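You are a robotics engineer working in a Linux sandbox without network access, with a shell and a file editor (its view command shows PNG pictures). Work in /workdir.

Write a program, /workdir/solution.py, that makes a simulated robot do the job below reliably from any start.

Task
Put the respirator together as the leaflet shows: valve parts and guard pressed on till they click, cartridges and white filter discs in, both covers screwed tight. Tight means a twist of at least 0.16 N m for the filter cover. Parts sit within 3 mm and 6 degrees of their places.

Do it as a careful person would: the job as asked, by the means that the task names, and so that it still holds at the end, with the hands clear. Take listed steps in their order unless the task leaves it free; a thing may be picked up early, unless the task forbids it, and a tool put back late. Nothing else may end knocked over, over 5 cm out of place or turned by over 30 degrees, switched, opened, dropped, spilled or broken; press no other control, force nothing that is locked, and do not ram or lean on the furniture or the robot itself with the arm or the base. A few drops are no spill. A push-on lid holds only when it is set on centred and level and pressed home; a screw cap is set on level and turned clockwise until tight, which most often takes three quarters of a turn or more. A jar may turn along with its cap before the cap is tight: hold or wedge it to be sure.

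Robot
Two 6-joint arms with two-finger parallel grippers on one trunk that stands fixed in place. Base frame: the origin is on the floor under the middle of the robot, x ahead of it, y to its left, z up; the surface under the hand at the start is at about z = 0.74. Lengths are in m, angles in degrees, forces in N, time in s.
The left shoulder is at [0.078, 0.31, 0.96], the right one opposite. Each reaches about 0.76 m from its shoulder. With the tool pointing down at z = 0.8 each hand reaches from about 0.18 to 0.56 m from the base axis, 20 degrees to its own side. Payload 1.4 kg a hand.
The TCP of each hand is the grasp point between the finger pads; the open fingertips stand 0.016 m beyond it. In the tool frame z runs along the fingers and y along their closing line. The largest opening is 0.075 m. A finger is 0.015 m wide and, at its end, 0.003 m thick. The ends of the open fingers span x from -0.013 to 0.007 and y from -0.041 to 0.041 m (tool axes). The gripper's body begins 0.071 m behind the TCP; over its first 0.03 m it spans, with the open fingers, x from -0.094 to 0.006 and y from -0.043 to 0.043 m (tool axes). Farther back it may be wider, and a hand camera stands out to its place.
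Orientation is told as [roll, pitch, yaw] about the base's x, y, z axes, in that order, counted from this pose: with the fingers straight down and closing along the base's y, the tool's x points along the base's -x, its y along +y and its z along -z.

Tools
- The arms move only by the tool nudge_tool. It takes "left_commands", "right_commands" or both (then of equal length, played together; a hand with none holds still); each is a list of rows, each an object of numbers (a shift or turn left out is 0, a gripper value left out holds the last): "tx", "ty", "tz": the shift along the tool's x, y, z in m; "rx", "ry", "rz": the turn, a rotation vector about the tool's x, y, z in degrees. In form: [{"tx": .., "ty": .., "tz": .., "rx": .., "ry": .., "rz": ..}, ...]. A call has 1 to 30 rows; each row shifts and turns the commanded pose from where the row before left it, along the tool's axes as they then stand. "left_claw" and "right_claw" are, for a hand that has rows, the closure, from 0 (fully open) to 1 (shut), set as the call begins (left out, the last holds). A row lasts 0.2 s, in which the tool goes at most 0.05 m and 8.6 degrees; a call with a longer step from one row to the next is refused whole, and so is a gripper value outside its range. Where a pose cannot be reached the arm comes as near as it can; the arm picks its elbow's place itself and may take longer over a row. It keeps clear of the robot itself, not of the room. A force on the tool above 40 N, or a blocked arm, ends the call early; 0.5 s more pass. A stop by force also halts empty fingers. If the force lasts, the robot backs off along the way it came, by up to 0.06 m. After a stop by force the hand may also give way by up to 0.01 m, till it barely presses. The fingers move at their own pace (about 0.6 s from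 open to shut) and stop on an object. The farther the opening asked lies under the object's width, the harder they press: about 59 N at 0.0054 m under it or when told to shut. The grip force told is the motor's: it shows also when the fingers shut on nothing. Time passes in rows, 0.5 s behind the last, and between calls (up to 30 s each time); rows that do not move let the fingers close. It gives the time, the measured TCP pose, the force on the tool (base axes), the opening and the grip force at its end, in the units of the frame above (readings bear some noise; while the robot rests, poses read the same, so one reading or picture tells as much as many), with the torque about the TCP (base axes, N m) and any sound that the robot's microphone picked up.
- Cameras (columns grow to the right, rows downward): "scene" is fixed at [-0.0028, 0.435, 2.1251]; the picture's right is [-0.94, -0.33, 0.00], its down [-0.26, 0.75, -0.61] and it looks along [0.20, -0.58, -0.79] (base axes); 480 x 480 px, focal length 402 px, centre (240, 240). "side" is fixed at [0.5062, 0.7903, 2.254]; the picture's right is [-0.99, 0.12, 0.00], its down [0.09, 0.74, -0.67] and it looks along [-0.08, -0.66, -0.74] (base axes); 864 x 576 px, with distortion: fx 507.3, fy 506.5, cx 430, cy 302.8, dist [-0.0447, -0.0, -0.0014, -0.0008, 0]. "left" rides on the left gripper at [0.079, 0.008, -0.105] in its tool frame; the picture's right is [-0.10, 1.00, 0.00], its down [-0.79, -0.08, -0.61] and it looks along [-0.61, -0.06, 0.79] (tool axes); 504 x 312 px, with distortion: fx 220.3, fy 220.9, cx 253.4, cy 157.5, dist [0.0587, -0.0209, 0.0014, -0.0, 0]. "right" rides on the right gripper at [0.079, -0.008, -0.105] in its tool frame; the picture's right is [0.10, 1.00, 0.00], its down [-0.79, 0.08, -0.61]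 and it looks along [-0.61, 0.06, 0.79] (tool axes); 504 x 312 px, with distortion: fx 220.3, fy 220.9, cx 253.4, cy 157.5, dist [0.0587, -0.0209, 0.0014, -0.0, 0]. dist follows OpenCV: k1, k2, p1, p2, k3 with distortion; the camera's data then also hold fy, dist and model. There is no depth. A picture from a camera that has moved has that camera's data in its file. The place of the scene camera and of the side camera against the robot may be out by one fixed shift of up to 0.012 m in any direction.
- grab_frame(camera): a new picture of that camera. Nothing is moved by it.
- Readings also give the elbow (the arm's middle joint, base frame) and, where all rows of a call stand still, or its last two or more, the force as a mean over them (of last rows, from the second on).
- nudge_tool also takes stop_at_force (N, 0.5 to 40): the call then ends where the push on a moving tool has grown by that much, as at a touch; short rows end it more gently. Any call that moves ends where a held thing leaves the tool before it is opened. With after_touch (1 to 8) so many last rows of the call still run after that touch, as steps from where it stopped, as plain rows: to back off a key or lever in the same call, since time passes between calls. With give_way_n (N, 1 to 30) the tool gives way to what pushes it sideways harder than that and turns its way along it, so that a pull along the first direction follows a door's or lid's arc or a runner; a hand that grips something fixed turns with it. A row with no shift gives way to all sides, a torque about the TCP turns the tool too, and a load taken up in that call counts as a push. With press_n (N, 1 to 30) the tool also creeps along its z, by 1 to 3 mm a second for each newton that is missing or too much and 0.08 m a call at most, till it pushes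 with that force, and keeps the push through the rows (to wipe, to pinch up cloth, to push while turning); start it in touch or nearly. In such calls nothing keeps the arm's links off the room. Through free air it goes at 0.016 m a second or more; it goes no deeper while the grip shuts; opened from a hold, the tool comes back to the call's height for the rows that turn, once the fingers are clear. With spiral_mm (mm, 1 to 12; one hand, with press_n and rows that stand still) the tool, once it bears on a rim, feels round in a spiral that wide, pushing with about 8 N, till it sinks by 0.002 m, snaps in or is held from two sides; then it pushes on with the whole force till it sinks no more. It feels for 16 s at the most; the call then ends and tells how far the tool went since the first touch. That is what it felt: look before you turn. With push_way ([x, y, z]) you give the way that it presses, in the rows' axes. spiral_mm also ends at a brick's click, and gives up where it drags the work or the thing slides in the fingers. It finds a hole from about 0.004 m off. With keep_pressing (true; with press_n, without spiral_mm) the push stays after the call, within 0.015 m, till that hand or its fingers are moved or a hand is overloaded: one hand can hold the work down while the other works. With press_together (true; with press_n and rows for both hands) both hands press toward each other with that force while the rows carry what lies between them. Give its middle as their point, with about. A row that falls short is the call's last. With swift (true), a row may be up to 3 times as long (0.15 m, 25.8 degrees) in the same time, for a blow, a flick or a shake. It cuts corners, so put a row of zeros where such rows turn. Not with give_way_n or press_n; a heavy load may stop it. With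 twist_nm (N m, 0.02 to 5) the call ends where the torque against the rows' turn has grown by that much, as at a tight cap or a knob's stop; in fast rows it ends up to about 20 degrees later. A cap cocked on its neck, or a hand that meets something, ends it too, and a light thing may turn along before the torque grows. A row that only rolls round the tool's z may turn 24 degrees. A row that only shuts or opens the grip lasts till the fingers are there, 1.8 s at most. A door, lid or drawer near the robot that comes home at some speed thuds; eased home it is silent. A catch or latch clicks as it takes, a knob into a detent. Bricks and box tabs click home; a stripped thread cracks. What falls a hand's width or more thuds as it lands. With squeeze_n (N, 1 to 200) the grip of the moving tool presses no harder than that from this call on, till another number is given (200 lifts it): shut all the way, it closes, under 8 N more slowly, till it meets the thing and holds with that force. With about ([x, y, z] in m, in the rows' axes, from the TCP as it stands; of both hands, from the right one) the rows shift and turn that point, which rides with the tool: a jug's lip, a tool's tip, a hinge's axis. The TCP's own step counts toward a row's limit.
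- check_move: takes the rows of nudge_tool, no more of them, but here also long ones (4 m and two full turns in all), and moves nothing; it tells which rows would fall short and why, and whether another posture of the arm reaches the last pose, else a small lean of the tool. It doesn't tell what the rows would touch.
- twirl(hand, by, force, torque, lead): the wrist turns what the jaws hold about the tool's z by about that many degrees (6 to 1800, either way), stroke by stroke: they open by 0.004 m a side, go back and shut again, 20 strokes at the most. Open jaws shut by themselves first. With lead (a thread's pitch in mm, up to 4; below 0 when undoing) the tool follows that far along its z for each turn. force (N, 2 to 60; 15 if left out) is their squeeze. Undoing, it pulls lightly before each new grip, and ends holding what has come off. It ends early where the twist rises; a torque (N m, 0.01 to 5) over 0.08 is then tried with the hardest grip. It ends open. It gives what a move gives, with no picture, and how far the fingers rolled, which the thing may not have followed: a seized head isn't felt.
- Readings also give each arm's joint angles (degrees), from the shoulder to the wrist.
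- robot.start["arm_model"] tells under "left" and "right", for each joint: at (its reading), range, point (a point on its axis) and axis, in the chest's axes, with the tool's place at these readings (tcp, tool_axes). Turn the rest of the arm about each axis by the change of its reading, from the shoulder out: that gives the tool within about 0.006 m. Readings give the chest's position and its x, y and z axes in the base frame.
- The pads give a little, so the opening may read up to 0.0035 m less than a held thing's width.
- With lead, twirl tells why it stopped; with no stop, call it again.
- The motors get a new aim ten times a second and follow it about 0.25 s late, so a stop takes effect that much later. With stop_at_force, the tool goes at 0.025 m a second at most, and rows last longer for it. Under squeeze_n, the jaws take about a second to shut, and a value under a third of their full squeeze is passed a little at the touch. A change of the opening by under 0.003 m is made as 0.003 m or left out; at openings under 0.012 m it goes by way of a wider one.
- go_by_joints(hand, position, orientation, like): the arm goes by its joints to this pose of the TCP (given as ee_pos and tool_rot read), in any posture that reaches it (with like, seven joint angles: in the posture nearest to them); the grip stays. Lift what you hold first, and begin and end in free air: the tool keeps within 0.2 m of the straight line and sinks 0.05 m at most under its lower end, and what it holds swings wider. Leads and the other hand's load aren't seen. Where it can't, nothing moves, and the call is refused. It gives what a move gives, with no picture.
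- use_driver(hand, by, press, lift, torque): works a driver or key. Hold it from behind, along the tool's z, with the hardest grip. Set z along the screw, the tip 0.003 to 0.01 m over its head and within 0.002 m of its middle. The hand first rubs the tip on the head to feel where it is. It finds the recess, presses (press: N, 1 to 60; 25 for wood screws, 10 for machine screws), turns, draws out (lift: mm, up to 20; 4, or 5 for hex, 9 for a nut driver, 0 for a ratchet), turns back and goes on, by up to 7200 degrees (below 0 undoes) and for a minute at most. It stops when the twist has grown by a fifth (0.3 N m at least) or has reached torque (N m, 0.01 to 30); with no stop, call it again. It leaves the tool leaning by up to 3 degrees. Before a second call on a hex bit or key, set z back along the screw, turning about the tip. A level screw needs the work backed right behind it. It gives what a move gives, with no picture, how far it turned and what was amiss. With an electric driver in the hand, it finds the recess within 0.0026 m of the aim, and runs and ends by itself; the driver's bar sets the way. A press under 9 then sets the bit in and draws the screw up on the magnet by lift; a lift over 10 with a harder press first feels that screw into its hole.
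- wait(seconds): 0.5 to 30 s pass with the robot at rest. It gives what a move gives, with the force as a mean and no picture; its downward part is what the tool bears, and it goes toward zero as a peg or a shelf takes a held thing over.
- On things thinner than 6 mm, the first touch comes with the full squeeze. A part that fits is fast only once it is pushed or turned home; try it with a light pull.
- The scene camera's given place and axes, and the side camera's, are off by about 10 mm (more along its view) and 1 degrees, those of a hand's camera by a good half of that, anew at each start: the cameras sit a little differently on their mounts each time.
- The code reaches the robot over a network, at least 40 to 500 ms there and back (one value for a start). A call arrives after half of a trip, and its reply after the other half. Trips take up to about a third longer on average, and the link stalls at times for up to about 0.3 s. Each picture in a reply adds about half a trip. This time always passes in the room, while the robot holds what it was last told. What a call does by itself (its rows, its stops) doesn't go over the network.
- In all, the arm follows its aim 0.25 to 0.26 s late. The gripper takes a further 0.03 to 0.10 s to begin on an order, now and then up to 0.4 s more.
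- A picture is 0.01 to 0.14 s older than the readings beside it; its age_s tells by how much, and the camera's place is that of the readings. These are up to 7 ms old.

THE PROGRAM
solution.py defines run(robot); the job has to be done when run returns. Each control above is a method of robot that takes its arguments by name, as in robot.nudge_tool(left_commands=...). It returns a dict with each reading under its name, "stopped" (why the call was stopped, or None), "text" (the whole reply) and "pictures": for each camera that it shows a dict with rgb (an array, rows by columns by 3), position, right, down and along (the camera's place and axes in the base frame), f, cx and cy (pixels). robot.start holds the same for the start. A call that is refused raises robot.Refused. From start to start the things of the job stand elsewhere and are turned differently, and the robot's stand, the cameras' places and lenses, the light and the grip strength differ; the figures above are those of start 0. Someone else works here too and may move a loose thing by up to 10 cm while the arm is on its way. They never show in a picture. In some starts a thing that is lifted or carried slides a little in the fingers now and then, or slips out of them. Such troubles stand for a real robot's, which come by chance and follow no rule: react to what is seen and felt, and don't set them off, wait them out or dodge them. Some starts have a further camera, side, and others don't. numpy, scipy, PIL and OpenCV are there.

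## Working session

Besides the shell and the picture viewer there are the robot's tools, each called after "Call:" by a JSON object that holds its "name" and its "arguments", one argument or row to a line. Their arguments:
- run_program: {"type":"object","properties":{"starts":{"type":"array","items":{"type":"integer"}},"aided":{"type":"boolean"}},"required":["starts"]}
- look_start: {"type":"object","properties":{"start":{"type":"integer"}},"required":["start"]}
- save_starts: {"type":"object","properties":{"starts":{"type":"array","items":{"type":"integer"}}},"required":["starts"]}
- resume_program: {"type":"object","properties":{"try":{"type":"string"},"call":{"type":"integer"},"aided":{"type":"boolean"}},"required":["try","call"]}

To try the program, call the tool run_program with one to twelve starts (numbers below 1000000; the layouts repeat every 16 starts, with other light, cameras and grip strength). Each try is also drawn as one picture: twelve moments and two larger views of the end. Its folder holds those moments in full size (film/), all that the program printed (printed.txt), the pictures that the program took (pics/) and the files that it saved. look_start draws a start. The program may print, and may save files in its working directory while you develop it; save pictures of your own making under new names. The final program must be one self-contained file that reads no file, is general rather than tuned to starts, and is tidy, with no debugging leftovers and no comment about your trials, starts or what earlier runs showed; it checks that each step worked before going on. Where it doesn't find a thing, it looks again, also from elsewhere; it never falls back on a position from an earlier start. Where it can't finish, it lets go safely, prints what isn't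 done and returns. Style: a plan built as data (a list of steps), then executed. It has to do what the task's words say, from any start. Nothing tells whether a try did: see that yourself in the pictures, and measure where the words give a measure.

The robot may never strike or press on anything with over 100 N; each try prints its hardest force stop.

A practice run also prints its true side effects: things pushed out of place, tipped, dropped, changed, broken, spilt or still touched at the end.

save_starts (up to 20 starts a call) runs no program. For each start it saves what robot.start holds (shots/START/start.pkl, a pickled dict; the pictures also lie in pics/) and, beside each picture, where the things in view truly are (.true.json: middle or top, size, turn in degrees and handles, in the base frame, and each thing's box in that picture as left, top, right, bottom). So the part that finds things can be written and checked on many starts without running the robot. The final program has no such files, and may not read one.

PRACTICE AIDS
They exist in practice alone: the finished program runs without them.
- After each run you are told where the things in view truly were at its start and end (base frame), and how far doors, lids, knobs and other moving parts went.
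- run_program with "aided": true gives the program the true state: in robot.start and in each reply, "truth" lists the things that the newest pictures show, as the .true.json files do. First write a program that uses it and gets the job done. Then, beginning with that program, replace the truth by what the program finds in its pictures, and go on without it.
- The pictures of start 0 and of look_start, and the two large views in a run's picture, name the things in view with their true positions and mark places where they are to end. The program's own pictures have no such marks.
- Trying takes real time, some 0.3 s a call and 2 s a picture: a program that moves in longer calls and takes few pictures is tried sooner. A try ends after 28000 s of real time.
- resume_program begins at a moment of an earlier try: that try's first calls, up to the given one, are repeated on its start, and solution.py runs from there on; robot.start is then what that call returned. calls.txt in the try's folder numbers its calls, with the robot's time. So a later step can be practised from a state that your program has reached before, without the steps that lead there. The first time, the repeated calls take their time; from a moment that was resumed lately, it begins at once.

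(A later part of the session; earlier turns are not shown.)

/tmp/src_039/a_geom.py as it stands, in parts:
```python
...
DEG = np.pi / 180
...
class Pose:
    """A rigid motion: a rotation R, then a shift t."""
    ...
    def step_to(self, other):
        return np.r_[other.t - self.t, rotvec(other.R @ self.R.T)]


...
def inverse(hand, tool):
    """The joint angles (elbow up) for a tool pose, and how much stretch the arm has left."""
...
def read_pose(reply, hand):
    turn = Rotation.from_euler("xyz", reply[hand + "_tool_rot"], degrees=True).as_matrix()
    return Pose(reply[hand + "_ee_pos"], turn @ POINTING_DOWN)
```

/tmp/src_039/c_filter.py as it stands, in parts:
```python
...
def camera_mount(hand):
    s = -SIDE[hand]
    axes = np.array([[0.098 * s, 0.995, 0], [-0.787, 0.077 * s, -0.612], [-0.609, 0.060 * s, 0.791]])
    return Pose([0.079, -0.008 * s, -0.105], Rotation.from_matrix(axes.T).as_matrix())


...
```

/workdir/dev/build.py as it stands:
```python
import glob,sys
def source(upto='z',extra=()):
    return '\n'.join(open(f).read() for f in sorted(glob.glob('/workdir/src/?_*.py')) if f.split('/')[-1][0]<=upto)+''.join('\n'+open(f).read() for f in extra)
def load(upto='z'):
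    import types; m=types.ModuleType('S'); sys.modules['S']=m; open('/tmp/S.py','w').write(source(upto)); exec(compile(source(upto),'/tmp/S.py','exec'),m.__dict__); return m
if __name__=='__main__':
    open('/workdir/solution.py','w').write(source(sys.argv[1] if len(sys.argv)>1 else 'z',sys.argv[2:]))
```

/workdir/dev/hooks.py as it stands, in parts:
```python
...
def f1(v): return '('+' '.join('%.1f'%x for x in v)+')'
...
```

```bash
cd /workdir; cat dev/hooks.py; cat dev/lg.sh; cat dev/res.py; ls runs/039_start24 | head -30; ls runs/039_start24 | wc -l
```

```text
import pickle,os,time,traceback,sys
np.set_printoptions(precision=1,suppress=True,linewidth=220)
KIND={'respirator facepiece':'facepiece','valve seat':'seat','orange valve disc':'orange','valve guard':'guard','blue valve disc':'blue','filter cartridge':'cartridge','white filter disc':'white','filter cover':'cover'}
LOG=open('log.txt','w')
def note(*a): print(*a,file=LOG,flush=True)
class Spy:
    def __init__(s,robot): s.robot=robot; s.start=robot.start; s.Refused=robot.Refused; s.n=0; s.seen=[]; s.log=[('start',{},s.slim(robot.start))]; s.eat(robot.start)
    def slim(s,r):
        r=dict(r)
        if r.get('pictures'): r['pictures']={c:{**p,'rgb':cv2.imencode('.png',p['rgb'][...,::-1])[1].tobytes()} for c,p in r['pictures'].items()}
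        return r
    def eat(s,r):
        if r.get('truth'): s.seen=r['truth']
    def __getattr__(s,name):
        f=getattr(s.robot,name)
        def g(**kw):
            try: r=f(**kw)
            except s.Refused as e: s.log.append((name,kw,{'refused':str(e)})); note('   REFUSED',name,e); raise
            s.n+=1; s.eat(r); s.log.append((name,kw,s.slim(r)))
            extra={k:v for k,v in r.items() if k not in('pictures','truth','text','taken','stops so far','time','chest position','chest axes') and not k.startswith(('left_','right_')) and 'joints allow' not in k and v is not None}
            if extra and name!='check_move': note('   #%d'%s.n,name,extra)
            return r
        return g
    def save(s): pickle.dump(s.log,open('log.pkl','wb'))
def overlay(v,name,sc=2):
    im=cv2.resize(np.clip(255*(v.rgb/255)**0.75*(1-0.15*v.blind[...,None]),0,255).astype(np.uint8),None,fx=sc,fy=sc,interpolation=cv2.INTER_CUBIC)
    for p in v.belief.parts:
        pose=p.against(v.camera)[0]; X,n,s=v.outline(p,pose)
        if len(X):
            for u in v.project(pose(X)): cv2.circle(im,tuple(np.round((u+.5)*sc-.5).astype(int)),0,(255,0,0),-1)
    cv2.imwrite(name+'.jpg',im[::-1,::-1,::-1])
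def truth_of(sc,part):
    c=[t for t in sc.robot.seen if KIND.get(t['name'])==part.kind]
    return min(c,key=lambda t:norm(t['centre']-part.middle)) if c else None
def f1(v): return '('+' '.join('%.1f'%x for x in v)+')'
def f0(v): return '('+' '.join('%.0f'%x for x in v)+')'
def yaw(R): return np.degrees(np.arctan2(R[1,0],R[0,0]))
def tilt(R): return np.degrees(np.arccos(min(1,R[2,2])))
def describe(sc,part):
    f=sc.face; t=truth_of(sc,part); tf=truth_of(sc,f); s=part.kind[:4]; rel=part.against(f)[0]
    site=min(SITES.values(),key=lambda x:norm(x[:2]-rel.t[:2]))
    if part is not f and norm(site[:2]-rel.t[:2])<0.015:
        s+=' on'+f1((rel.t-site)*1000)+' t%.1f'%tilt(rel.R)
        if t and tf: s+=' true'+f1((rot(-UP*tf['yaw']*DEG)@(np.array(t['centre'])-tf['centre'])+[0,0,0.039-HEIGHT[part.kind]/2]-site)*1000)+' t%d'%t['tilt']+(' y%d'%((t['yaw']-tf['yaw'])%360) if part.kind=='cover' else '')
    else:
        s+=f0(part.middle*1000)+' t%.0f'%tilt(part.pose.R)+(' y%.0f'%yaw(part.pose.R) if part is f else '')
        if t: s+=' err'+f0((part.middle-t['centre'])*1000)+' t%d'%t['tilt']+(' y%d'%t['yaw'] if part is f else '')
    return s
SHARES={}
_measure=View.measure
def measure_(v,part,*a,**k):
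    r=_measure(v,part,*a,**k)
    if not a: SHARES.setdefault(part,[]).append('-' if r is None else '%d%s'%(100*v.found[part].mean(),'' if r else '!'))
    return r
View.measure=measure_
_watch=watch
def watch(sc,arm,*parts,**k):
    SHARES.clear(); fr=sys._getframe(2); bad=True
    try: r=_watch(sc,arm,*parts,**k); bad=False; return r
    finally:
        note('#%d %s:%d %s'%(sc.robot.n,fr.f_code.co_name,fr.f_lineno,arm.hand[0]),' | '.join(describe(sc,p)+' s'+','.join(SHARES.get(p,[])) for p in parts+tuple(q for q in sc.parts if q not in parts and (q is arm.held or q.site and not q.firm))),'F'+f0(sc.reply.get(arm.hand+'_mean force',arm.reading('ft_force'))),'w%.1f'%(1000*arm.tool.opening))
        if bad: overlay(sc.view,'v%04d'%sc.robot.n)
_look=Scene.look
def look_(sc,arm,search=False):
    r=_look(sc,arm,search)
    if search: note('#%d search %s'%(sc.robot.n,arm.hand[0]),' '.join('%s%d/%d'%(p.kind[:2],p.seen,p.missed) for p in sc.parts if not p.site))
    return r
Scene.look=look_
def traced(name,say=lambda *a,**k:''):
    f=globals()[name]
    def g(*a,**k):
        sc=next((x for x in a if isinstance(x,Scene)),None) or a[0].scene
        note('>> #%d %s'%(sc.robot.n,name),say(*a,**k),'t=%.0f real=%.0f'%(sc.reply['time'],time.time()-T0))
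        if name in('fit','tighten'): STATES[sc.robot.n]=dump_state(sc)
        try: return f(*a,**k)
        except Trouble as e: note('!! #%d %s: %s'%(sc.robot.n,name,e)); raise
    globals()[name]=g; return f,g
T0=time.time(); STATES={}; RESUME=None
def dump_state(sc):
    F=sc.belief.frames; ix=lambda x:None if x is None else F.index(x)
    fr=[{k:(('@',v.t.copy(),v.R.copy()) if isinstance(v,Pose) else v) for k,v in vars(f).items() if k not in('belief','parent','camera','slot')} for f in F]
    return dict(cov=sc.belief.cov.copy(),fr=fr,par=[ix(f.parent) for f in F],held={h:ix(a.held) for h,a in sc.arms.items()},ground=sc.ground,cmd={h:(a.command.t,a.command.R,a.command_known) for h,a in sc.arms.items()})
def load_state(sc,d):
    F=sc.belief.frames; sc.belief.cov=d['cov']; sc.ground=d['ground']; sc.board=Pose()
    for f,v,p in zip(F,d['fr'],d['par']):
        vars(f).update({k:Pose(x[1],x[2]) if isinstance(x,tuple) else x for k,x in v.items()}); f.parent=None if p is None else F[p]
    for h,a in sc.arms.items():
        a.held=None if d['held'][h] is None else F[d['held'][h]]; a.command=Pose(*d['cmd'][h][:2]); a.command_known=d['cmd'][h][2]
        note('resumed',h,'joints off',(inverse(h,read_pose(sc.reply,h))[0]-a.tool.q)/DEG)
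swap=dict([traced('take',lambda sc,g:'%s %s lean %d turn %d cost %.1f'%(g.arm.hand,g.part.kind,g.lean,(g.heading-g.arm.bearing(g.part.pose.t))/DEG,g.cost)),
  traced('put_down',lambda sc,a,p,*z:f0(p.t*1000)),traced('lower_in',lambda sc,a,s:s+' in hand'+f1(a.held.local.t*1000)+f0(a.held.local.R[:,2]*57.3)),traced('press_home'),traced('catch_thread'),traced('set_fork'),traced('stroke',lambda sc,s,c,o,**k:'%s lean %d %d deg, turned %d fork %d'%(s.arm.hand,s.lean,(s.first-s.last)/DEG+.5,c.turned/DEG,s.fork[2])),traced('recover'),traced('find'),
  traced('fit',lambda sc,s:s.text),traced('tighten')])
PLAN=[s._replace(skill=swap.get(s.skill,s.skill),finish=swap.get(s.finish,s.finish)) for s in PLAN]
_trim=Arm.trim
def trim_(arm,pose,point,*a,**k):
    n=arm.scene.robot.n; m0=arm.miss(pose,point); m=_trim(arm,pose,point,*a,**k); b=rot(-UP*arm.bearing(pose.t)); note('     trim',f1(b@m0*1000),'->',f1(b@m*1000),arm.scene.robot.n-n); return m
Arm.trim=trim_
def wrap_(name):
    f=getattr(Arm,name)
    def g(arm,pose,point,*a,**k):
        n=arm.scene.robot.n; m0=arm.miss(pose,point); r=f(arm,pose,point,*a,**k); b=rot(-UP*arm.bearing(pose.t))
        if arm.scene.robot.n>n: note('     '+name,f1(b@m0*1000),'->',f1(b@arm.miss(pose,point)*1000),arm.scene.robot.n-n)
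        return r
    setattr(Arm,name,g)
wrap_('line_up'); wrap_('sink')
_send=Arm.send
def send_(arm,*a,**k):
    p=arm.tool.pose
    try: return _send(arm,*a,**k)
    finally:
        who=sys._getframe(1).f_code.co_name; sc=arm.scene; who=sys._getframe(2).f_code.co_name if who=='send2_' else who
        if who in('steady','press_home','sweep','come_round','catch_thread'):
            t=truth_of(sc,sc.face); note('     #%d %s'%(sc.robot.n,who),'F'+f1(sc.reply.get(arm.hand+'_mean force',arm.reading('ft_force'))),'Tz %.2f'%arm.reading('torque')[2],'moved'+f1((arm.tool.pose.t-p.t)*1000),'yaw %.0f'%yaw(arm.tool.pose.R@p.R.T),'w%.1f'%(1000*arm.tool.opening),'g%.0f'%arm.reading('grip_force'))
Arm.send=send_
_exact=Arm.send_exactly
def exact_(arm,*a,**k):
    p=arm.tool.pose
    try: return _exact(arm,*a,**k)
    finally:
        who=sys._getframe(1).f_code.co_name; sc=arm.scene
        if who in('relax','lower_in'): note('     #%d %s'%(sc.robot.n,who),'F'+f1(arm.reading('ft_force')),'Tz %.2f'%arm.reading('torque')[2],'moved'+f1((arm.tool.pose.t-p.t)*1000),'yaw %.0f'%yaw(arm.tool.pose.R@p.R.T))
Arm.send_exactly=exact_
OPS=[]; DEPTH=[0]; SC=[]
def ident(x):
    sc=SC[0]
    if isinstance(x,Part): return ('@part',sc.parts.index(x))
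    if isinstance(x,Tool): return ('@tool',x.hand)
    if isinstance(x,Arm): return ('@arm',x.hand)
    if isinstance(x,Belief): return ('@belief',0)
    if isinstance(x,Scene): return ('@scene',0)
    if isinstance(x,Pose): return ('@pose',x.t.copy(),x.R.copy())
    return x
def recorded(owner,name):
    f=getattr(owner,name) if owner else globals()[name]
    def g(*a,**k):
        if SC and not DEPTH[0]:
            sc=SC[0]; fr=sys._getframe(1)
            OPS.append((name,len(sc.robot.log),[ident(x) for x in a],k,[(p.site,p.seen,p.firm) for p in sc.parts],{h:ident(x.held) for h,x in sc.arms.items()},fr.f_code.co_name,fr.f_lineno))
        DEPTH[0]+=1
        try: return f(*a,**k)
        finally: DEPTH[0]-=1
    if owner: setattr(owner,name,g)
    else: globals()[name]=g
for o,n in ((Frame,'loosen'),(Frame,'hand_to'),(Frame,'restart'),(Scene,'look'),(Scene,'level'),(Scene,'settle'),(Belief,'observe'),(None,'watch')): recorded(o,n)
_tloosen=Tool.loosen
_init=Scene.__init__
def init_(sc,robot):
    _init(sc,robot)
    if RESUME:
        import base64,zlib; load_state(sc,pickle.loads(zlib.decompress(base64.b85decode(RESUME))))
    STATES['first']=dump_state(sc); SC.append(sc)
Scene.__init__=init_
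MAX_TROUBLES=6; TROUBLES=[]
_attempt=attempt
def attempt(sc,text,*a):
    ok=_attempt(sc,text,*a)
    if not ok: TROUBLES.append(text)
    if len(TROUBLES)>MAX_TROUBLES: raise KeyboardInterrupt
    return ok
_run=run
def run(robot):
    spy=Spy(robot)
    try: _run(spy)
    except KeyboardInterrupt: note("!! ABORTED"); print("ABORTED")
    except Exception: note(traceback.format_exc()); raise
    finally: note('END real=%.0f calls=%d'%(time.time()-T0,spy.n)); spy.save(); pickle.dump((OPS,SC[0].ground),open('ops.pkl','wb')); pickle.dump(STATES,open('states.pkl','wb'))
#!/bin/bash
# lg.sh run from to : log lines between call numbers
awk -v a=$2 -v b=$3 '{ if (match($0,/#[0-9]+/)) n=substr($0,RSTART+1,RLENGTH-1)+0; if (n>=a && n<=b) print }' /workdir/runs/$1/log.txt | sed -E 's/face\([^|]*err\([^)]*\) (t[0-9]+ y-?[0-9]+)/f \1/; s/lower_in/li/; s/^ +/ /' | cut -c1-${4:-170}
"""res.py run call [extra.py] : builds solution.py so that it resumes this run at this call"""
import sys,os,pickle,base64,zlib; sys.path.insert(0,'/workdir/dev'); os.environ['FIRMW']='1'
RUN,n=sys.argv[1],int(sys.argv[2]); cache=f'/tmp/state_{RUN}_{n}.pkl'
if os.path.exists(f'/workdir/runs/{RUN}/states.pkl'): st=pickle.load(open(f'/workdir/runs/{RUN}/states.pkl','rb'))[n]
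elif os.path.exists(cache): st=pickle.load(open(cache,'rb'))
else:
    from replay import *
    sc=replay(RUN,n)
    for p in sc.parts: p.firm=bool(p.site)
    src=open('/workdir/dev/jq.py').read(); exec(src[src.index('def track'):src.index('if __name__')])
    for h,a in sc.arms.items(): a.command=[c for k,_,c,_,_ in track(RUN,h) if k<=n][-1]; a.command_known=True
    st=dump_state(sc); pickle.dump(st,open(cache,'wb')); print([(p.kind,p.site,p.seen) for p in sc.parts])
import build
open('/workdir/solution.py','w').write(build.source('z',['/workdir/dev/hooks.py']+sys.argv[3:])+'\nRESUME=%r\n'%base64.b85encode(zlib.compress(pickle.dumps(st))))
calls.txt
film
film.png
log.pkl
log.txt
ops.pkl
pics
printed.txt
solution.py
states.pkl
v0469.jpg
v0476.jpg
v0483.jpg
v0490.jpg
v0497.jpg
v0504.jpg
v0511.jpg
17
```

```bash
cd /workdir; for s in 24 25; do echo == $s; grep -nE '^(>>|!!)|heard|REFUSED|END' runs/039_start$s/log.txt | cut -c1-170 | tail -42; done
```

```text
== 24
226:>> #348 take right facepiece lean 10 turn 21 cost 0.5 t=420 real=667
244:>> #378 put_down (397 33 824) t=456 real=700
252:>> #394 take right blue lean 18 turn 40 cost 7.1 t=481 real=739
266:>> #414 lower_in second cup in hand(1.7 0.2 20.0)(-14 -0 -56) t=509 real=768
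290:>> #453 press_home  t=550 real=840
297:   #460 nudge_tool {'heard': 'snap'}
303:>> #466 fit press a blue disc onto the pin in the other cup t=574 real=896
304:>> #467 take right blue lean 30 turn -10 cost 22.2 t=574 real=897
306:!! #469 take: the blue valve disc has moved
307:!! #469 fit: the blue valve disc has moved
308:>> #469 recover  t=578 real=900
309:>> #469 fit press a blue disc onto the pin in the other cup t=578 real=900
312:>> #474 take right blue lean 34 turn 0 cost 22.5 t=587 real=911
314:!! #476 take: the blue valve disc has moved
315:!! #476 fit: the blue valve disc has moved
316:>> #476 recover  t=591 real=914
317:>> #476 fit press a blue disc onto the pin in the other cup t=591 real=914
320:>> #481 take right blue lean 34 turn 0 cost 22.5 t=600 real=924
322:!! #483 take: the blue valve disc has moved
323:!! #483 fit: the blue valve disc has moved
324:>> #483 recover  t=604 real=927
325:>> #483 fit press a blue disc onto the pin in the other cup t=604 real=927
328:>> #488 take right blue lean 34 turn 0 cost 22.5 t=613 real=935
330:!! #490 take: the blue valve disc has moved
331:!! #490 fit: the blue valve disc has moved
332:>> #490 recover  t=617 real=938
333:>> #490 fit press a blue disc onto the pin in the other cup t=617 real=938
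336:>> #495 take right blue lean 34 turn 0 cost 22.5 t=626 real=947
338:!! #497 take: the blue valve disc has moved
339:!! #497 fit: the blue valve disc has moved
340:>> #497 recover  t=630 real=950
341:>> #497 fit press a blue disc onto the pin in the other cup t=630 real=950
344:>> #502 take right blue lean 34 turn 0 cost 22.5 t=638 real=959
346:!! #504 take: the blue valve disc has moved
347:!! #504 fit: the blue valve disc has moved
348:>> #504 recover  t=643 real=962
349:>> #504 fit press a blue disc onto the pin in the other cup t=643 real=962
352:>> #509 take right blue lean 34 turn 0 cost 22.5 t=652 real=971
354:!! #511 take: the blue valve disc has moved
355:!! #511 fit: the blue valve disc has moved
356:!! ABORTED
357:END real=973 calls=511
== 25
108:>> #148 take right guard lean 12 turn 0 cost 5.7 t=154 real=223
123:>> #171 lower_in port in hand(3.3 0.2 32.4)(-9 -0 -57) t=174 real=243
144:>> #205 press_home  t=196 real=287
147:   #208 nudge_tool {'heard': 'snap'}
153:>> #214 fit press a blue disc onto the pin in one cup t=208 real=310
154:>> #216 take right facepiece lean 14 turn 17 cost 0.5 t=208 real=313
172:>> #242 put_down (389 -125 823) t=230 real=338
180:>> #257 take right blue lean 6 turn 19 cost 7.5 t=242 real=360
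194:>> #282 lower_in first cup in hand(2.0 0.1 19.2)(-4 1 -57) t=264 real=383
215:>> #323 press_home  t=292 real=435
221:   #329 nudge_tool {'heard': 'snap'}
227:>> #335 fit press a blue disc onto the pin in the other cup t=308 real=465
228:>> #340 take right blue lean 2 turn -40 cost 8.8 t=308 real=466
230:!! #342 take: the blue valve disc has moved
231:!! #342 fit: the blue valve disc has moved
232:>> #342 recover  t=312 real=469
233:>> #342 fit press a blue disc onto the pin in the other cup t=312 real=469
235:>> #350 take right blue lean 2 turn -50 cost 9.0 t=314 real=473
237:!! #352 take: the blue valve disc has moved
238:!! #352 fit: the blue valve disc has moved
239:>> #352 recover  t=318 real=476
240:>> #352 fit press a blue disc onto the pin in the other cup t=318 real=476
242:>> #360 take right blue lean 2 turn -50 cost 9.0 t=320 real=481
244:!! #362 take: the blue valve disc has moved
245:!! #362 fit: the blue valve disc has moved
246:>> #362 recover  t=324 real=483
247:>> #362 fit press a blue disc onto the pin in the other cup t=324 real=483
249:>> #370 take right blue lean 2 turn -50 cost 9.0 t=326 real=488
251:!! #372 take: the blue valve disc has moved
252:!! #372 fit: the blue valve disc has moved
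253:>> #372 recover  t=329 real=490
254:>> #372 fit press a blue disc onto the pin in the other cup t=329 real=490
256:>> #380 take right blue lean 2 turn -50 cost 9.0 t=332 real=495
258:!! #382 take: the blue valve disc has moved
259:!! #382 fit: the blue valve disc has moved
260:>> #382 recover  t=335 real=498
261:>> #382 fit press a blue disc onto the pin in the other cup t=335 real=498
263:>> #390 take right blue lean 2 turn -50 cost 9.0 t=338 real=502
265:!! #392 take: the blue valve disc has moved
266:!! #392 fit: the blue valve disc has moved
267:!! ABORTED
268:END real=505 calls=392
```

```bash
cd /workdir; dev/lg.sh 039_start24 466 490 260; echo; dev/lg.sh 039_start25 335 362 260
```

```text
#466 leave_on:1695 r f t0 y104 s79 | blue on(0.1 -0.2 54.3) t1.5 true(0.2 0.9 54.0) t0 s100 F(-2 -1 -2) w23.5
>> #466 fit press a blue disc onto the pin in the other cup t=574 real=896
>> #467 take right blue lean 30 turn -10 cost 22.2 t=574 real=897
#469 take:1522 r blue(557 -92 749) t17 err(-20 -14 -3) t23 s0!,0!,0! F(-13 -4 -3) w27.5
!! #469 take: the blue valve disc has moved
!! #469 fit: the blue valve disc has moved
>> #469 recover  t=578 real=900
>> #469 fit press a blue disc onto the pin in the other cup t=578 real=900
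#471 search r fa117/0 co86/0 co7/0 ca87/0 ca3/0 wh108/0 wh9/0 bl39/1
#473 search r fa118/0 co87/0 co7/0 ca88/0 ca3/0 wh108/0 wh9/0 bl40/0
>> #474 take right blue lean 34 turn 0 cost 22.5 t=587 real=911
#476 take:1522 r blue(557 -92 749) t17 err(-20 -14 -3) t23 s0!,0!,9! F(4 3 2) w27.0
!! #476 take: the blue valve disc has moved
!! #476 fit: the blue valve disc has moved
>> #476 recover  t=591 real=914
>> #476 fit press a blue disc onto the pin in the other cup t=591 real=914
#478 search r fa119/0 co88/0 co7/0 ca89/0 ca4/0 wh108/0 wh10/0 bl40/1
#480 search r fa120/0 co89/0 co7/0 ca90/0 ca4/0 wh108/0 wh10/0 bl41/0
>> #481 take right blue lean 34 turn 0 cost 22.5 t=600 real=924
#483 take:1522 r blue(557 -92 749) t17 err(-20 -14 -3) t23 s0!,0!,12! F(-12 -4 -3) w27.5
!! #483 take: the blue valve disc has moved
!! #483 fit: the blue valve disc has moved
>> #483 recover  t=604 real=927
>> #483 fit press a blue disc onto the pin in the other cup t=604 real=927
#485 search r fa121/0 co90/0 co7/0 ca91/0 ca5/0 wh108/0 wh11/0 bl41/1
#487 search r fa122/0 co91/0 co7/0 ca92/0 ca5/0 wh108/0 wh11/0 bl42/0
>> #488 take right blue lean 34 turn 0 cost 22.5 t=613 real=935
#490 take:1522 r blue(557 -92 749) t17 err(-20 -14 -3) t23 s0!,0!,0! F(-13 -4 -3) w27.0
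!! #490 take: the blue valve disc has moved
!! #490 fit: the blue valve disc has moved
>> #490 recover  t=617 real=938
>> #490 fit press a blue disc onto the pin in the other cup t=617 real=938

#335 leave_on:1695 r f t0 y-78 s84 | blue on(-0.2 0.3 53.4) t0.7 true(-0.0 -0.8 54.0) t0 s100 F(-0 -1 -2) w23.3
>> #335 fit press a blue disc onto the pin in the other cup t=308 real=465
>> #340 take right blue lean 2 turn -40 cost 8.8 t=308 real=466
#342 take:1522 r blue(196 -197 747) t0 err(1 3 1) t0 s15!,15!,15! F(4 1 1) w27.4
!! #342 take: the blue valve disc has moved
!! #342 fit: the blue valve disc has moved
>> #342 recover  t=312 real=469
>> #342 fit press a blue disc onto the pin in the other cup t=312 real=469
#344 search r fa90/0 co63/0 co6/0 ca49/0 ca10/0 wh85/0 wh10/0 bl4/0
>> #350 take right blue lean 2 turn -50 cost 9.0 t=314 real=473
#352 take:1522 r blue(196 -197 747) t0 err(1 3 1) t0 s19!,19!,23! F(5 1 1) w45.1
!! #352 take: the blue valve disc has moved
!! #352 fit: the blue valve disc has moved
>> #352 recover  t=318 real=476
>> #352 fit press a blue disc onto the pin in the other cup t=318 real=476
#354 search r fa92/0 co63/0 co8/0 ca51/0 ca12/0 wh85/0 wh12/0 bl5/0
>> #360 take right blue lean 2 turn -50 cost 9.0 t=320 real=481
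#362 take:1522 r blue(196 -197 747) t0 err(1 3 1) t0 s0!,0!,0! F(4 0 2) w42.2
!! #362 take: the blue valve disc has moved
!! #362 fit: the blue valve disc has moved
>> #362 recover  t=324 real=483
>> #362 fit press a blue disc onto the pin in the other cup t=324 real=483
```

View /workdir/runs/039_start24/v0476.jpg

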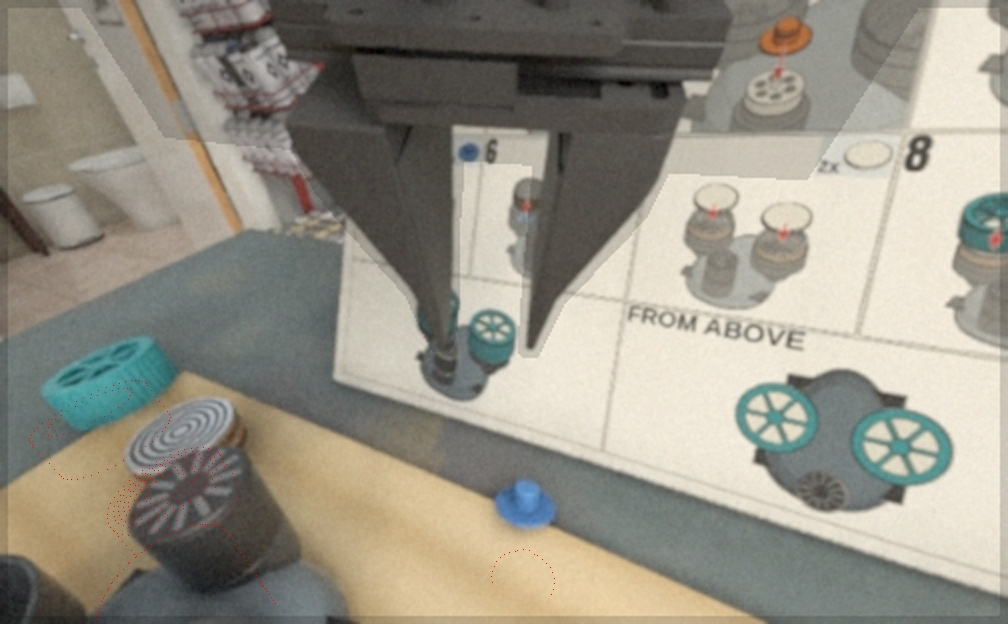

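View /workdir/runs/039_start25/v0352.jpg

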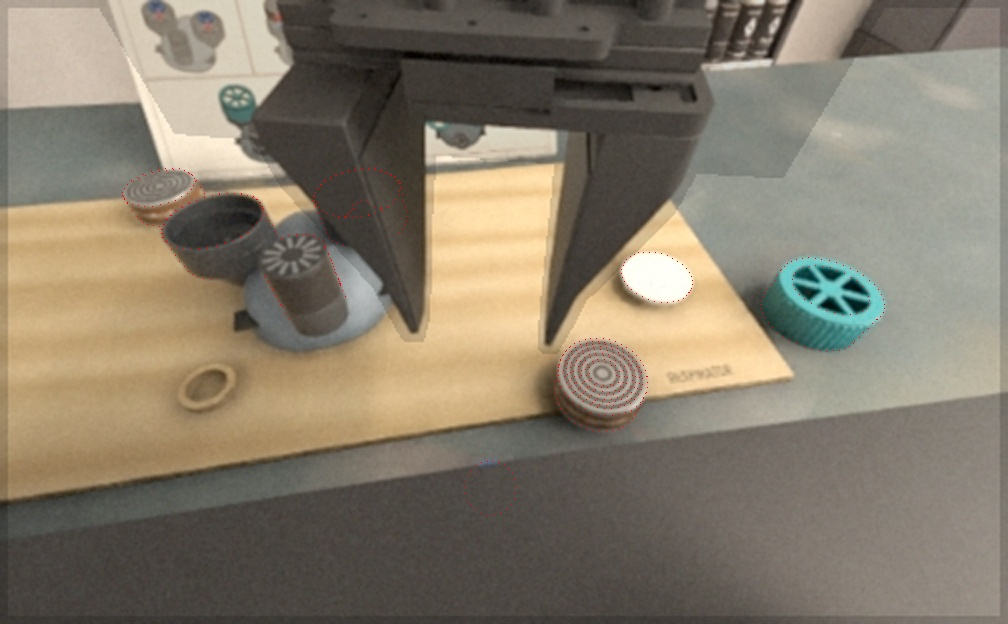

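```bash
cd /workdir; cat dev/replay.py; cat dev/t32.py; sed -n 466,478p runs/039_start24/calls.txt | cut -c1-220
```

```text
"""replay.py run [upto] : re-runs the estimator on a logged try with the present sources; writes /tmp/rp_<run>.txt and .pkl"""
import sys,os,pickle,io; sys.path.insert(0,'/workdir/dev')
import build; S=build.load('z')
src=open('/workdir/dev/hooks.py').read(); src=src[:src.index('_watch=watch')].replace("LOG=open('log.txt','w')","")
exec(src,S.__dict__); H=open('/workdir/dev/hooks.py').read(); exec(H[H.index('def dump_state'):H.index('swap=dict')],S.__dict__); S.note=lambda *a:None; from S import *
def replay(run,upto=10**9,each=None,out=None,since='first'):
    L=pickle.load(open(f'/workdir/runs/{run}/log.pkl','rb')); OPS,ground=pickle.load(open(f'/workdir/runs/{run}/ops.pkl','rb'))
    class R:
        start=L[0][2]; i=1; seen=[]; n=0
        def next(s):
            name,kw,r=L[s.i]; s.i+=1; s.n+='refused' not in r
            if r.get('truth'): s.seen=r['truth']
            return name,r
        def grab_frame(s,camera):
            name,r=s.next(); assert name=='grab_frame'; p=r['pictures'][camera]
            return {'pictures':{camera:{**p,'rgb':cv2.imdecode(np.frombuffer(p['rgb'],np.uint8),1)[...,::-1]}}}
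        def any(s): return s.cur
    rb=R(); sc=Scene(rb); sc.ground=ground; rec=[]; fresh={}
    if run>='031' and (st:=pickle.load(open(f'/workdir/runs/{run}/states.pkl','rb'))[since])['ground'] is not None:
        while since!='first' and rb.n<since:
            nm,r=rb.next()
            if 'time' in r: rb.cur=r; sc.call('any')
        load_state(sc,st)
    OPS=[o for o in OPS if o[1]>rb.i or since=='first']
    def obj(x):
        if isinstance(x,tuple) and x and isinstance(x[0],str) and x[0][0]=='@':
            return {'@part':lambda:sc.parts[x[1]],'@tool':lambda:sc.arms[x[1]].tool,'@arm':lambda:sc.arms[x[1]],'@scene':lambda:sc,'@belief':lambda:sc.belief,'@pose':lambda:Pose(x[1],x[2])}[x[0]]()
        return x
    for name,at,a,k,state,held,who,line in OPS:
        if sum('refused' not in x[2] for x in L[1:at])>=upto+(each is not None): break
        while rb.i<at:
            nm,r=rb.next()
            if 'time' in r: rb.cur=r; sc.call('any')
        if rb.n>upto: break
        a=[obj(x) for x in a]
        for p,st in zip(sc.parts,state):
            was=p.firm; p.site=st[0]; p.firm=st[2] if len(st)>2 else bool(p.site and p.kind!='cover' and fresh.get(p,0)<=0)
            if run<'031' and p.kind=='white' and p.site and not getattr(p,'pinned',0) and who not in('leave_on','let_go'):
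                p.pinned=1; p.restart(Pose([*p.local.t[:2],0.0935]),doubt((0.7,0.7,0.2),0.2) if not os.environ.get('FIRMW') else doubt(0,0),sc.face)
            if os.environ.get('FIRMW') and getattr(p,'pinned',0) and p.site: p.firm=True
        if run<'031' and os.environ.get('CALM') and who=='lower_in' and name=='loosen' and (h:=next(x.held for x in sc.arms.values() if x.held)).against(sc.face)[0].t[2]>{'cover':.082,'white':.097,'cartridge':.08,'guard':.06}.get(h.kind,0): continue
        for h,x in held.items(): sc.arms[h].held=obj(x)
        if name=='restart': fresh[a[0]]=2
        if name=='watch':
            SHARES.clear(); bad=''
            try: S.watch(*a,**k)
            except Trouble as e: bad=' !!'
            for p in fresh: fresh[p]-=1
            txt='#%d %s %s '%(rb.n,who,a[1].hand[0])+' | '.join(describe(sc,p)+' s'+','.join(SHARES.get(p,[])) for p in a[2:]+[q for q in sc.parts if q not in a[2:] and (q is a[1].held or who=='leave_on' and q.site and not q.firm)])+bad
            if out: print(txt,file=out,flush=True)
            if each: each(sc,who,a[1],a[2:]+[q for q in sc.parts if q not in a[2:] and (q is a[1].held or who=='leave_on' and q.site and not q.firm)],bad)
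        else:
            getattr(a[0],name)(*a[1:],**k)
            if name=='look' and out: print('#%d search'%rb.n,' '.join('%s%d/%d'%(p.kind[:2],p.seen,p.missed) for p in sc.parts if not p.site),file=out,flush=True)
    while rb.n<upto<10**9 and rb.i<len(L):
        nm,r=rb.next()
        if 'time' in r: rb.cur=r; sc.call('any')
    return sc
def true_rel(sc,part):
    t=truth_of(sc,part); tf=truth_of(sc,sc.face)
    if t and tf: return rot(-UP*tf['yaw']*DEG)@(np.array(t['centre'])-tf['centre'])+[0,0,0.039-HEIGHT[part.kind]/2]
def biases(run,upto=10**9):
    rows=[]
    def each(sc,who,arm,parts,bad):
        for p in parts:
            if p is not sc.face and p.parent is not None and (tr:=true_rel(sc,p)) is not None and tr[2]<0.105 and tr[2]>0.045:
                rel=p.against(sc.face)[0]; d=sc.face.pose.R@(rel(UP*HEIGHT[p.kind]/2)-UP*HEIGHT[p.kind]/2-tr); b=arm.bearing(p.pose.t)
                if truth_of(sc,sc.face)['tilt']==0: rows.append((p.kind,'held' if p is arm.held else 'on',arm.hand,rot(-UP*b)@d*1000,np.mean(sc.view.found.get(p,np.nan)),np.mean(sc.view.found.get(sc.face,np.nan))))
    replay(run,upto,each,open('/tmp/rp_%s.txt'%run,'w')); pickle.dump(rows,open('/tmp/rp_%s.pkl'%run,'wb')); return rows
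def table(rows):
    for key in dict.fromkeys(r[:3] for r in rows):
        x=[r for r in rows if r[:3]==key]; d=np.array([r[3] for r in x]); print('%-9s %-4s %-5s n%3d  out/side/z'%(*key,len(x)),f1(d.mean(0)),'sd',f1(d.std(0)),'share min %.2f face %.2f'%(np.nanmin([r[4] for r in x]+[1]),np.nanmin([r[5] for r in x]+[1])))
if __name__=='__main__':
    table(biases(sys.argv[1],int(sys.argv[2]) if len(sys.argv)>2 else 10**9))
from replay import *
H=open('/workdir/dev/hooks.py').read(); exec(H[H.index('def overlay'):H.index('def truth_of')])
run=sys.argv[1]; since=int(sys.argv[2]); want=list(map(int,sys.argv[3:]))
def each(sc,who,arm,parts,bad):
    n=sc.robot.n
    if n in want:
        print(n,who,describe(sc,sc.face),[(p.kind,s) for p,s in SHARES.items()],bad); overlay(sc.view,'/tmp/o%d'%n,1.5)
replay(run,max(want),each,None,since)
466 574.4 s grab_frame
467 575.5 s check_move
468 578.0 s nudge_tool
469 578.4 s grab_frame
470 582.9 s nudge_tool
471 583.3 s grab_frame
472 587.0 s nudge_tool
473 587.3 s grab_frame
474 588.6 s check_move
475 591.1 s nudge_tool
476 591.5 s grab_frame
477 596.0 s nudge_tool
478 596.4 s grab_frame
```

```bash
cd /workdir; cat > /tmp/q1.py <<'E'
import sys,pickle,numpy as np; sys.path.insert(0,'/workdir/dev')
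import build
exec(build.source('z',[]))
np.set_printoptions(precision=1,suppress=True,linewidth=200)
L=pickle.load(open('/workdir/runs/039_start24/log.pkl','rb'))
L=[l for l in L if 'refused' not in l[2]]
for n in (465,468,470,472,475,477):
    name,kw,r=L[n]
    if 'right_ee_pos' not in r: print(n,name); continue
    q,st=inverse('right',read_pose(r,'right'))
    print(n,name,r['right_ee_pos'],r['right_tool_rot'],r['right_joint angles'],q/DEG,'%.1f'%(st*1000))
for n in (469,476):
    p=L[n][2]['pictures']['right']; print(n,p['position'],p['along'],p.get('age_s'))
E
OMP_NUM_THREADS=1 python3 /tmp/q1.py
```

```text
465 nudge_tool [0.4311, -0.0391, 0.9174] [0.3, -16.6, 34.5] [35.0, 36.0, 0.0, 70.8, 56.6, 89.9, 0.5] [35.  36.  70.8 56.6 89.8  0.5] 62.5
468 nudge_tool [0.5695, -0.0733, 0.9237] [9.6, -25.7, 11.0] [21.8, 56.7, 0.0, 35.3, 61.0, 85.2, 9.7] [21.8 56.7 35.2 61.1 85.2  9.7] 9.0
470 nudge_tool [0.2611, -0.2926, 0.943] [0.9, -5.4, 1.3] [1.4, -10.4, 0.0, 121.7, 63.3, 89.1, 0.1] [  1.4 -10.4 121.7  63.2  89.1   0.1] 212.6
472 nudge_tool [0.476, -0.0755, 0.9506] [1.8, -24.8, 10.6] [28.9, 32.0, 0.0, 71.0, 52.7, 95.8, 16.7] [28.9 32.1 70.8 52.9 95.8 16.6] 62.7
475 nudge_tool [0.5676, -0.0734, 0.9169] [10.0, -26.0, 20.1] [21.1, 57.2, 0.0, 35.8, 60.8, 80.4, 0.9] [21.1 57.2 35.9 60.8 80.5  0.9] 9.6
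477 nudge_tool [0.2617, -0.2925, 0.9437] [1.0, -5.3, 1.6] [1.3, -10.2, 0.0, 121.5, 63.4, 89.0, -0.3] [  1.3 -10.2 121.4  63.5  89.   -0.3] 211.4
469 [ 0.5 -0.1  1. ] [ 0.8  0.4 -0.4] 0.024
476 [ 0.5 -0.1  1. ] [ 0.8  0.5 -0.4] 0.045
```

```bash
cd /workdir; cat > dev/t41.py <<'E'
from replay import *
H=open('/workdir/dev/hooks.py').read(); exec(H[H.index('def overlay'):H.index('def truth_of')])
run=sys.argv[1]; ST=pickle.load(open(f'/workdir/runs/{run}/states.pkl','rb'))
for k,st in ST.items():
    if k=='first' or len(sys.argv)>2 and k>int(sys.argv[2]): continue
    print(k,end=' ')
    for i in (0,2):
        f=st['fr'][i]; c=st['fr'][i+1]['local']; m=camera_mount(f['hand']).step_to(Pose(c[1],c[2]))
        print(f['hand'][0],f1(f['error'][:6]/DEG),'dr',f1(f['error'][6:9]*1000),f1(f['error'][9:]/DEG),'cam',f1(m[:3]*1000),f1(m[3:]/DEG),end=' ')
    print()
E
cd dev; OMP_NUM_THREADS=1 python3 t41.py 039_start24 490; OMP_NUM_THREADS=1 python3 t32.py 039_start24 466 469; grep -E "search|^#46[0-9]|^#[0-9]+ take" ../runs/039_start24/log.txt | head -40 | cut -c1-200
```

```text
29 l (1.6 0.3 0.5 1.8 2.0 -0.4) dr (-0.4 -0.5 -0.2) (-0.0 0.0 -0.0) cam (-6.3 -5.4 9.2) (-0.0 -0.0 0.2) r (-0.8 1.0 -0.3 5.1 1.0 0.6) dr (-0.0 1.4 -1.2) (0.4 0.2 -0.0) cam (5.6 -5.3 -6.5) (0.2 0.1 -0.2) 
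91 l (1.9 0.6 0.1 2.0 2.0 -0.4) dr (-0.3 -0.5 -0.4) (-0.0 0.0 0.0) cam (-6.3 -5.4 9.2) (-0.0 -0.0 0.2) r (-1.1 0.5 0.3 4.9 1.2 0.4) dr (0.0 0.1 -0.1) (-0.0 -0.0 -0.0) cam (5.4 -5.2 -6.7) (0.2 0.2 -0.2) 
280 l (2.3 0.6 0.2 1.9 2.0 -0.2) dr (-0.5 -0.7 -0.3) (-0.0 0.0 0.1) cam (-6.4 -5.4 9.2) (-0.0 0.0 0.2) r (-1.2 0.1 1.1 4.5 1.1 0.2) dr (-0.2 0.2 -0.2) (-0.1 -0.0 -0.0) cam (5.3 -4.5 -7.0) (0.4 0.3 0.0) 
346 l (2.2 0.6 0.2 2.0 2.0 -0.2) dr (-0.4 -0.7 -0.3) (-0.0 0.0 0.1) cam (-6.4 -5.5 9.2) (-0.0 0.0 0.2) r (-1.2 0.1 1.0 4.5 1.1 0.2) dr (-0.3 0.2 -0.8) (-0.0 0.0 -0.1) cam (5.4 -4.4 -6.9) (0.4 0.3 0.0) 
466 l (2.3 0.6 -0.1 2.1 2.1 -0.2) dr (-0.4 -0.6 -0.2) (-0.0 0.0 0.0) cam (-6.3 -5.5 9.2) (-0.1 0.0 0.2) r (-1.4 0.1 1.0 4.5 1.0 -0.1) dr (0.0 -0.0 -0.1) (-0.0 0.0 -0.0) cam (5.4 -4.0 -6.9) (0.5 0.3 0.2) 
469 l (2.3 0.6 -0.1 2.1 2.1 -0.2) dr (-0.4 -0.6 -0.2) (-0.0 0.0 0.0) cam (-6.3 -5.5 9.2) (-0.1 0.0 0.2) r (-1.4 0.1 1.0 4.5 1.0 -0.1) dr (0.0 -0.0 -0.1) (-0.0 0.0 -0.0) cam (5.4 -4.0 -6.9) (0.5 0.3 0.2) 
476 l (2.3 0.6 -0.1 2.1 2.1 -0.2) dr (-0.4 -0.6 -0.3) (-0.0 0.0 0.0) cam (-6.4 -5.5 9.2) (-0.0 0.0 0.2) r (-1.4 0.1 1.0 4.5 0.9 -0.0) dr (-0.0 0.0 -0.0) (0.0 0.0 -0.0) cam (5.4 -4.1 -6.9) (0.5 0.3 0.1) 
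483 l (2.3 0.7 -0.1 2.2 2.1 -0.2) dr (-0.4 -0.6 -0.3) (-0.0 0.0 0.0) cam (-6.4 -5.5 9.2) (-0.0 0.0 0.2) r (-1.4 0.2 0.9 4.5 0.9 -0.0) dr (-0.0 -0.0 -0.1) (0.0 -0.0 0.0) cam (5.4 -4.2 -6.8) (0.4 0.3 0.1) 
490 l (2.3 0.7 -0.1 2.2 2.1 -0.2) dr (-0.4 -0.6 -0.3) (0.0 0.0 0.0) cam (-6.4 -5.5 9.2) (-0.0 0.0 0.2) r (-1.4 0.2 1.0 4.5 0.9 -0.0) dr (-0.0 0.0 -0.1) (0.0 -0.0 -0.0) cam (5.4 -4.3 -6.8) (0.4 0.3 0.1) 
469 take face(418 -14 787) t2 y102 err(-18 -11 -0) t0 y104 [('facepiece', ['17!', '17!']), ('cover', ['7!', '7!']), ('cover', ['-', '-']), ('cartridge', ['28!', '28!']), ('cartridge', ['-', '-']), ('white', ['-', '-']), ('white', ['-', '-']), ('blue', ['0!', '0!', '9!'])]  !!
#5 search l fa0/0 co1/0 co0/0 ca0/0 ca0/0 wh0/0 wh0/0 bl0/0 bl0/0 or0/0 gu0/0 se0/0
#7 search l fa0/0 co1/0 co0/0 ca0/0 ca0/0 wh1/0 wh0/0 bl0/0 bl0/0 or1/0 gu1/0 se1/0
#9 search l fa1/0 co2/0 co0/0 ca0/0 ca0/0 wh2/0 wh0/0 bl1/0 bl0/0 or2/0 gu2/0 se2/0
#11 search l fa2/0 co3/0 co0/0 ca1/0 ca0/0 wh2/0 wh0/0 bl1/0 bl1/0 or2/0 gu2/0 se2/0
#13 search l fa2/0 co4/0 co0/0 ca2/0 ca0/0 wh2/0 wh0/0 bl1/0 bl1/0 or2/0 gu2/0 se2/0
#15 search l fa2/0 co5/0 co0/0 ca3/0 ca0/0 wh3/0 wh0/0 bl1/0 bl1/0 or2/0 gu2/0 se2/0
#18 search r fa2/0 co6/0 co0/0 ca4/0 ca1/0 wh3/0 wh0/0 bl2/0 bl1/0 or3/0 gu3/0 se3/0
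#20 search r fa3/0 co7/0 co1/0 ca4/0 ca2/0 wh4/0 wh1/0 bl3/0 bl2/0 or4/0 gu4/0 se4/0
#23 search r fa4/0 co8/0 co1/0 ca5/0 ca2/0 wh5/0 wh1/0 bl3/0 bl3/0 or4/0 gu4/0 se5/0
#25 search r fa5/0 co9/0 co1/0 ca6/0 ca2/0 wh5/0 wh1/0 bl3/0 bl4/0 or4/0 gu4/0 se5/0
#27 search r fa6/0 co9/0 co2/0 ca6/0 ca2/0 wh5/0 wh1/0 bl3/0 bl5/0 or4/0 gu4/0 se5/0
#29 search r fa7/0 co9/0 co3/0 ca6/0 ca2/0 wh5/0 wh2/0 bl3/0 bl5/0 or4/0 gu4/0 se5/0
#32 take:1522 r seat(309 -30 763) t0 err(-16 -5 2) t0 s100 F(-3 -4 -1) w46.2
#34 take:1525 r seat(309 -30 763) t0 err(-16 -5 2) t0 s100 F(1 1 3) w46.2
#36 take:1525 r seat(309 -30 763) t0 err(-16 -5 2) t0 s98 F(-1 -1 1) w46.2
#38 take_aim:1491 r seat(309 -30 763) t0 err(-16 -5 2) t0 s99 F(-0 0 2) w46.2
#40 take_aim:1491 r seat(309 -30 763) t0 err(-16 -5 2) t0 s97 F(0 -1 -0) w46.2
#53 take:1530 r seat(309 -31 763) t1 err(-16 -6 2) t0 s98 F(0 0 0) w29.5
#55 take:1532 r seat(310 -31 818) t1 err(-15 -6 2) t0 s96 F(1 -1 -2) w29.5
#65 take_aim:1491 r face(424 -126 787) t1 y-179 err(-19 -8 -0) t0 y-178 s68 | seat on(0.2 0.9 61.1) t1.1 true(1.3 1.5 61.0) t1 s96 F(-2 -2 1) w29.5
#72 take_aim:1491 r face(424 -126 787) t1 y-179 err(-19 -8 -0) t0 y-178 s65,71! | seat on(-1.4 -0.8 61.1) t0.9 true(-0.8 0.6 61.0) t2 s96 F(-2 -1 -0) w29.5
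#94 take:1522 r oran(301 -107 754) t0 err(-19 -7 0) t0 s90 F(3 2 0) w27.2
#96 take:1525 r oran(301 -107 754) t0 err(-19 -7 0) t0 s94 F(1 -0 2) w27.2
#98 take:1525 r oran(301 -107 754) t0 err(-19 -7 0) t0 s85 F(0 -1 2) w27.2
#100 take_aim:1491 r oran(301 -107 754) t0 err(-19 -7 0) t0 s92 F(-0 -0 2) w27.2
#102 take_aim:1491 r oran(301 -107 754) t0 err(-19 -7 0) t0 s76 F(-2 -2 1) w27.2
#110 take:1530 r oran(301 -107 754) t0 err(-21 -8 0) t0 s-,- F(0 0 -0) w6.3
#112 take:1532 r oran(301 -107 809) t0 err(-21 -8 -2) t0 s-,- F(-0 -0 -2) w6.3
#121 take_aim:1491 r face(422 -126 787) t1 y-179 err(-20 -8 -0) t0 y-178 s57,80 | oran on(1.1 1.2 78.6) t1.4 true(-0.7 3.6 80.0) t1 s-,- F(-6 -4 -1) w12.7
#128 take_aim:1491 r face(422 -126 787) t2 y-179 err(-20 -8 0) t0 y-178 s74 | oran on(-1.0 -0.7 78.1) t2.0 true(-2.7 1.7 79.0) t1 s-,- F(1 1 0) w12.7
#142 take_aim:1491 r face(422 -127 787) t2 y-180 err(-20 -9 0) t0 y-178 s66 | oran on(0.1 -0.1 76.4) t1.6 true(-1.7 2.6 77.0) t1 s-,- F(3 1 -2) w12.7
#144 take_aim:1491 r face(422 -127 787) t2 y-180 err(-20 -9 0) t0 y-178 s84 | oran on(-0.7 -0.5 76.0) t1.8 true(-2.7 1.7 77.0) t1 s-,- F(2 1 -1) w12.7
#155 take_aim:1491 r face(422 -127 787) t2 y-180 err(-20 -9 0) t0 y-178 s79 | oran on(-0.3 -0.3 76.6) t1.7 true(-1.7 1.6 78.0) t1 s-,- F(-3 -2 -0) w12.7
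#158 take_aim:1491 r face(422 -127 787) t2 y-180 err(-20 -9 0) t0 y-178 s83 | oran on(0.0 -0.1 76.6) t1.7 true(-1.7 2.6 78.0) t1 s-,- F(0 0 0) w12.7
#172 take_aim:1491 r face(422 -127 788) t2 y-180 err(-20 -9 1) t0 y-178 s38!,61,80 | oran on(0.1 -0.0 74.3) t1.2 true(-1.7 2.6 76.0) t2 s-,- F(4 2 -1) w12.7
#179 take_aim:1491 r face(422 -127 788) t2 y-180 err(-20 -9 1) t0 y-178 s82 | oran on(-1.5 -0.9 74.2) t1.6 true(-2.7 1.7 76.0) t2 s-,- F(0 1 -1) w12.7
#183 take_aim:1491 r face(422 -127 788) t2 y-180 err(-20 -9 1) t0 y-178 s84 | oran on(-1.4 -0.7 74.4) t1.6 true(-2.7 1.7 76.0) t2 s-,- F(4 1 -0) w12.7
#197 take_aim:1491 r face(421 -128 788) t2 y-180 err(-21 -10 1) t0 y-178 s80 | oran on(0.7 -1.4 76.7) t1.5 true(-0.8 0.6 78.0) t2 s-,- F(2 2 -2) w12.7
#201 take_aim:1491 r face(421 -128 788) t2 y-180 err(-21 -10 1) t0 y-178 s74 | oran on(-0.2 -1.7 75.9) t1.7 true(-1.8 0.6 77.0) t2 s-,- F(-0 -0 0) w12.7
#207 take_aim:1491 r face(421 -128 788) t2 y-180 err(-21 -10 1) t0 y-178 s82 | oran on(0.1 -1.6 75.5) t1.7 true(-1.8 0.6 77.0) t2 s-,- F(2 3 1) w12.7
```

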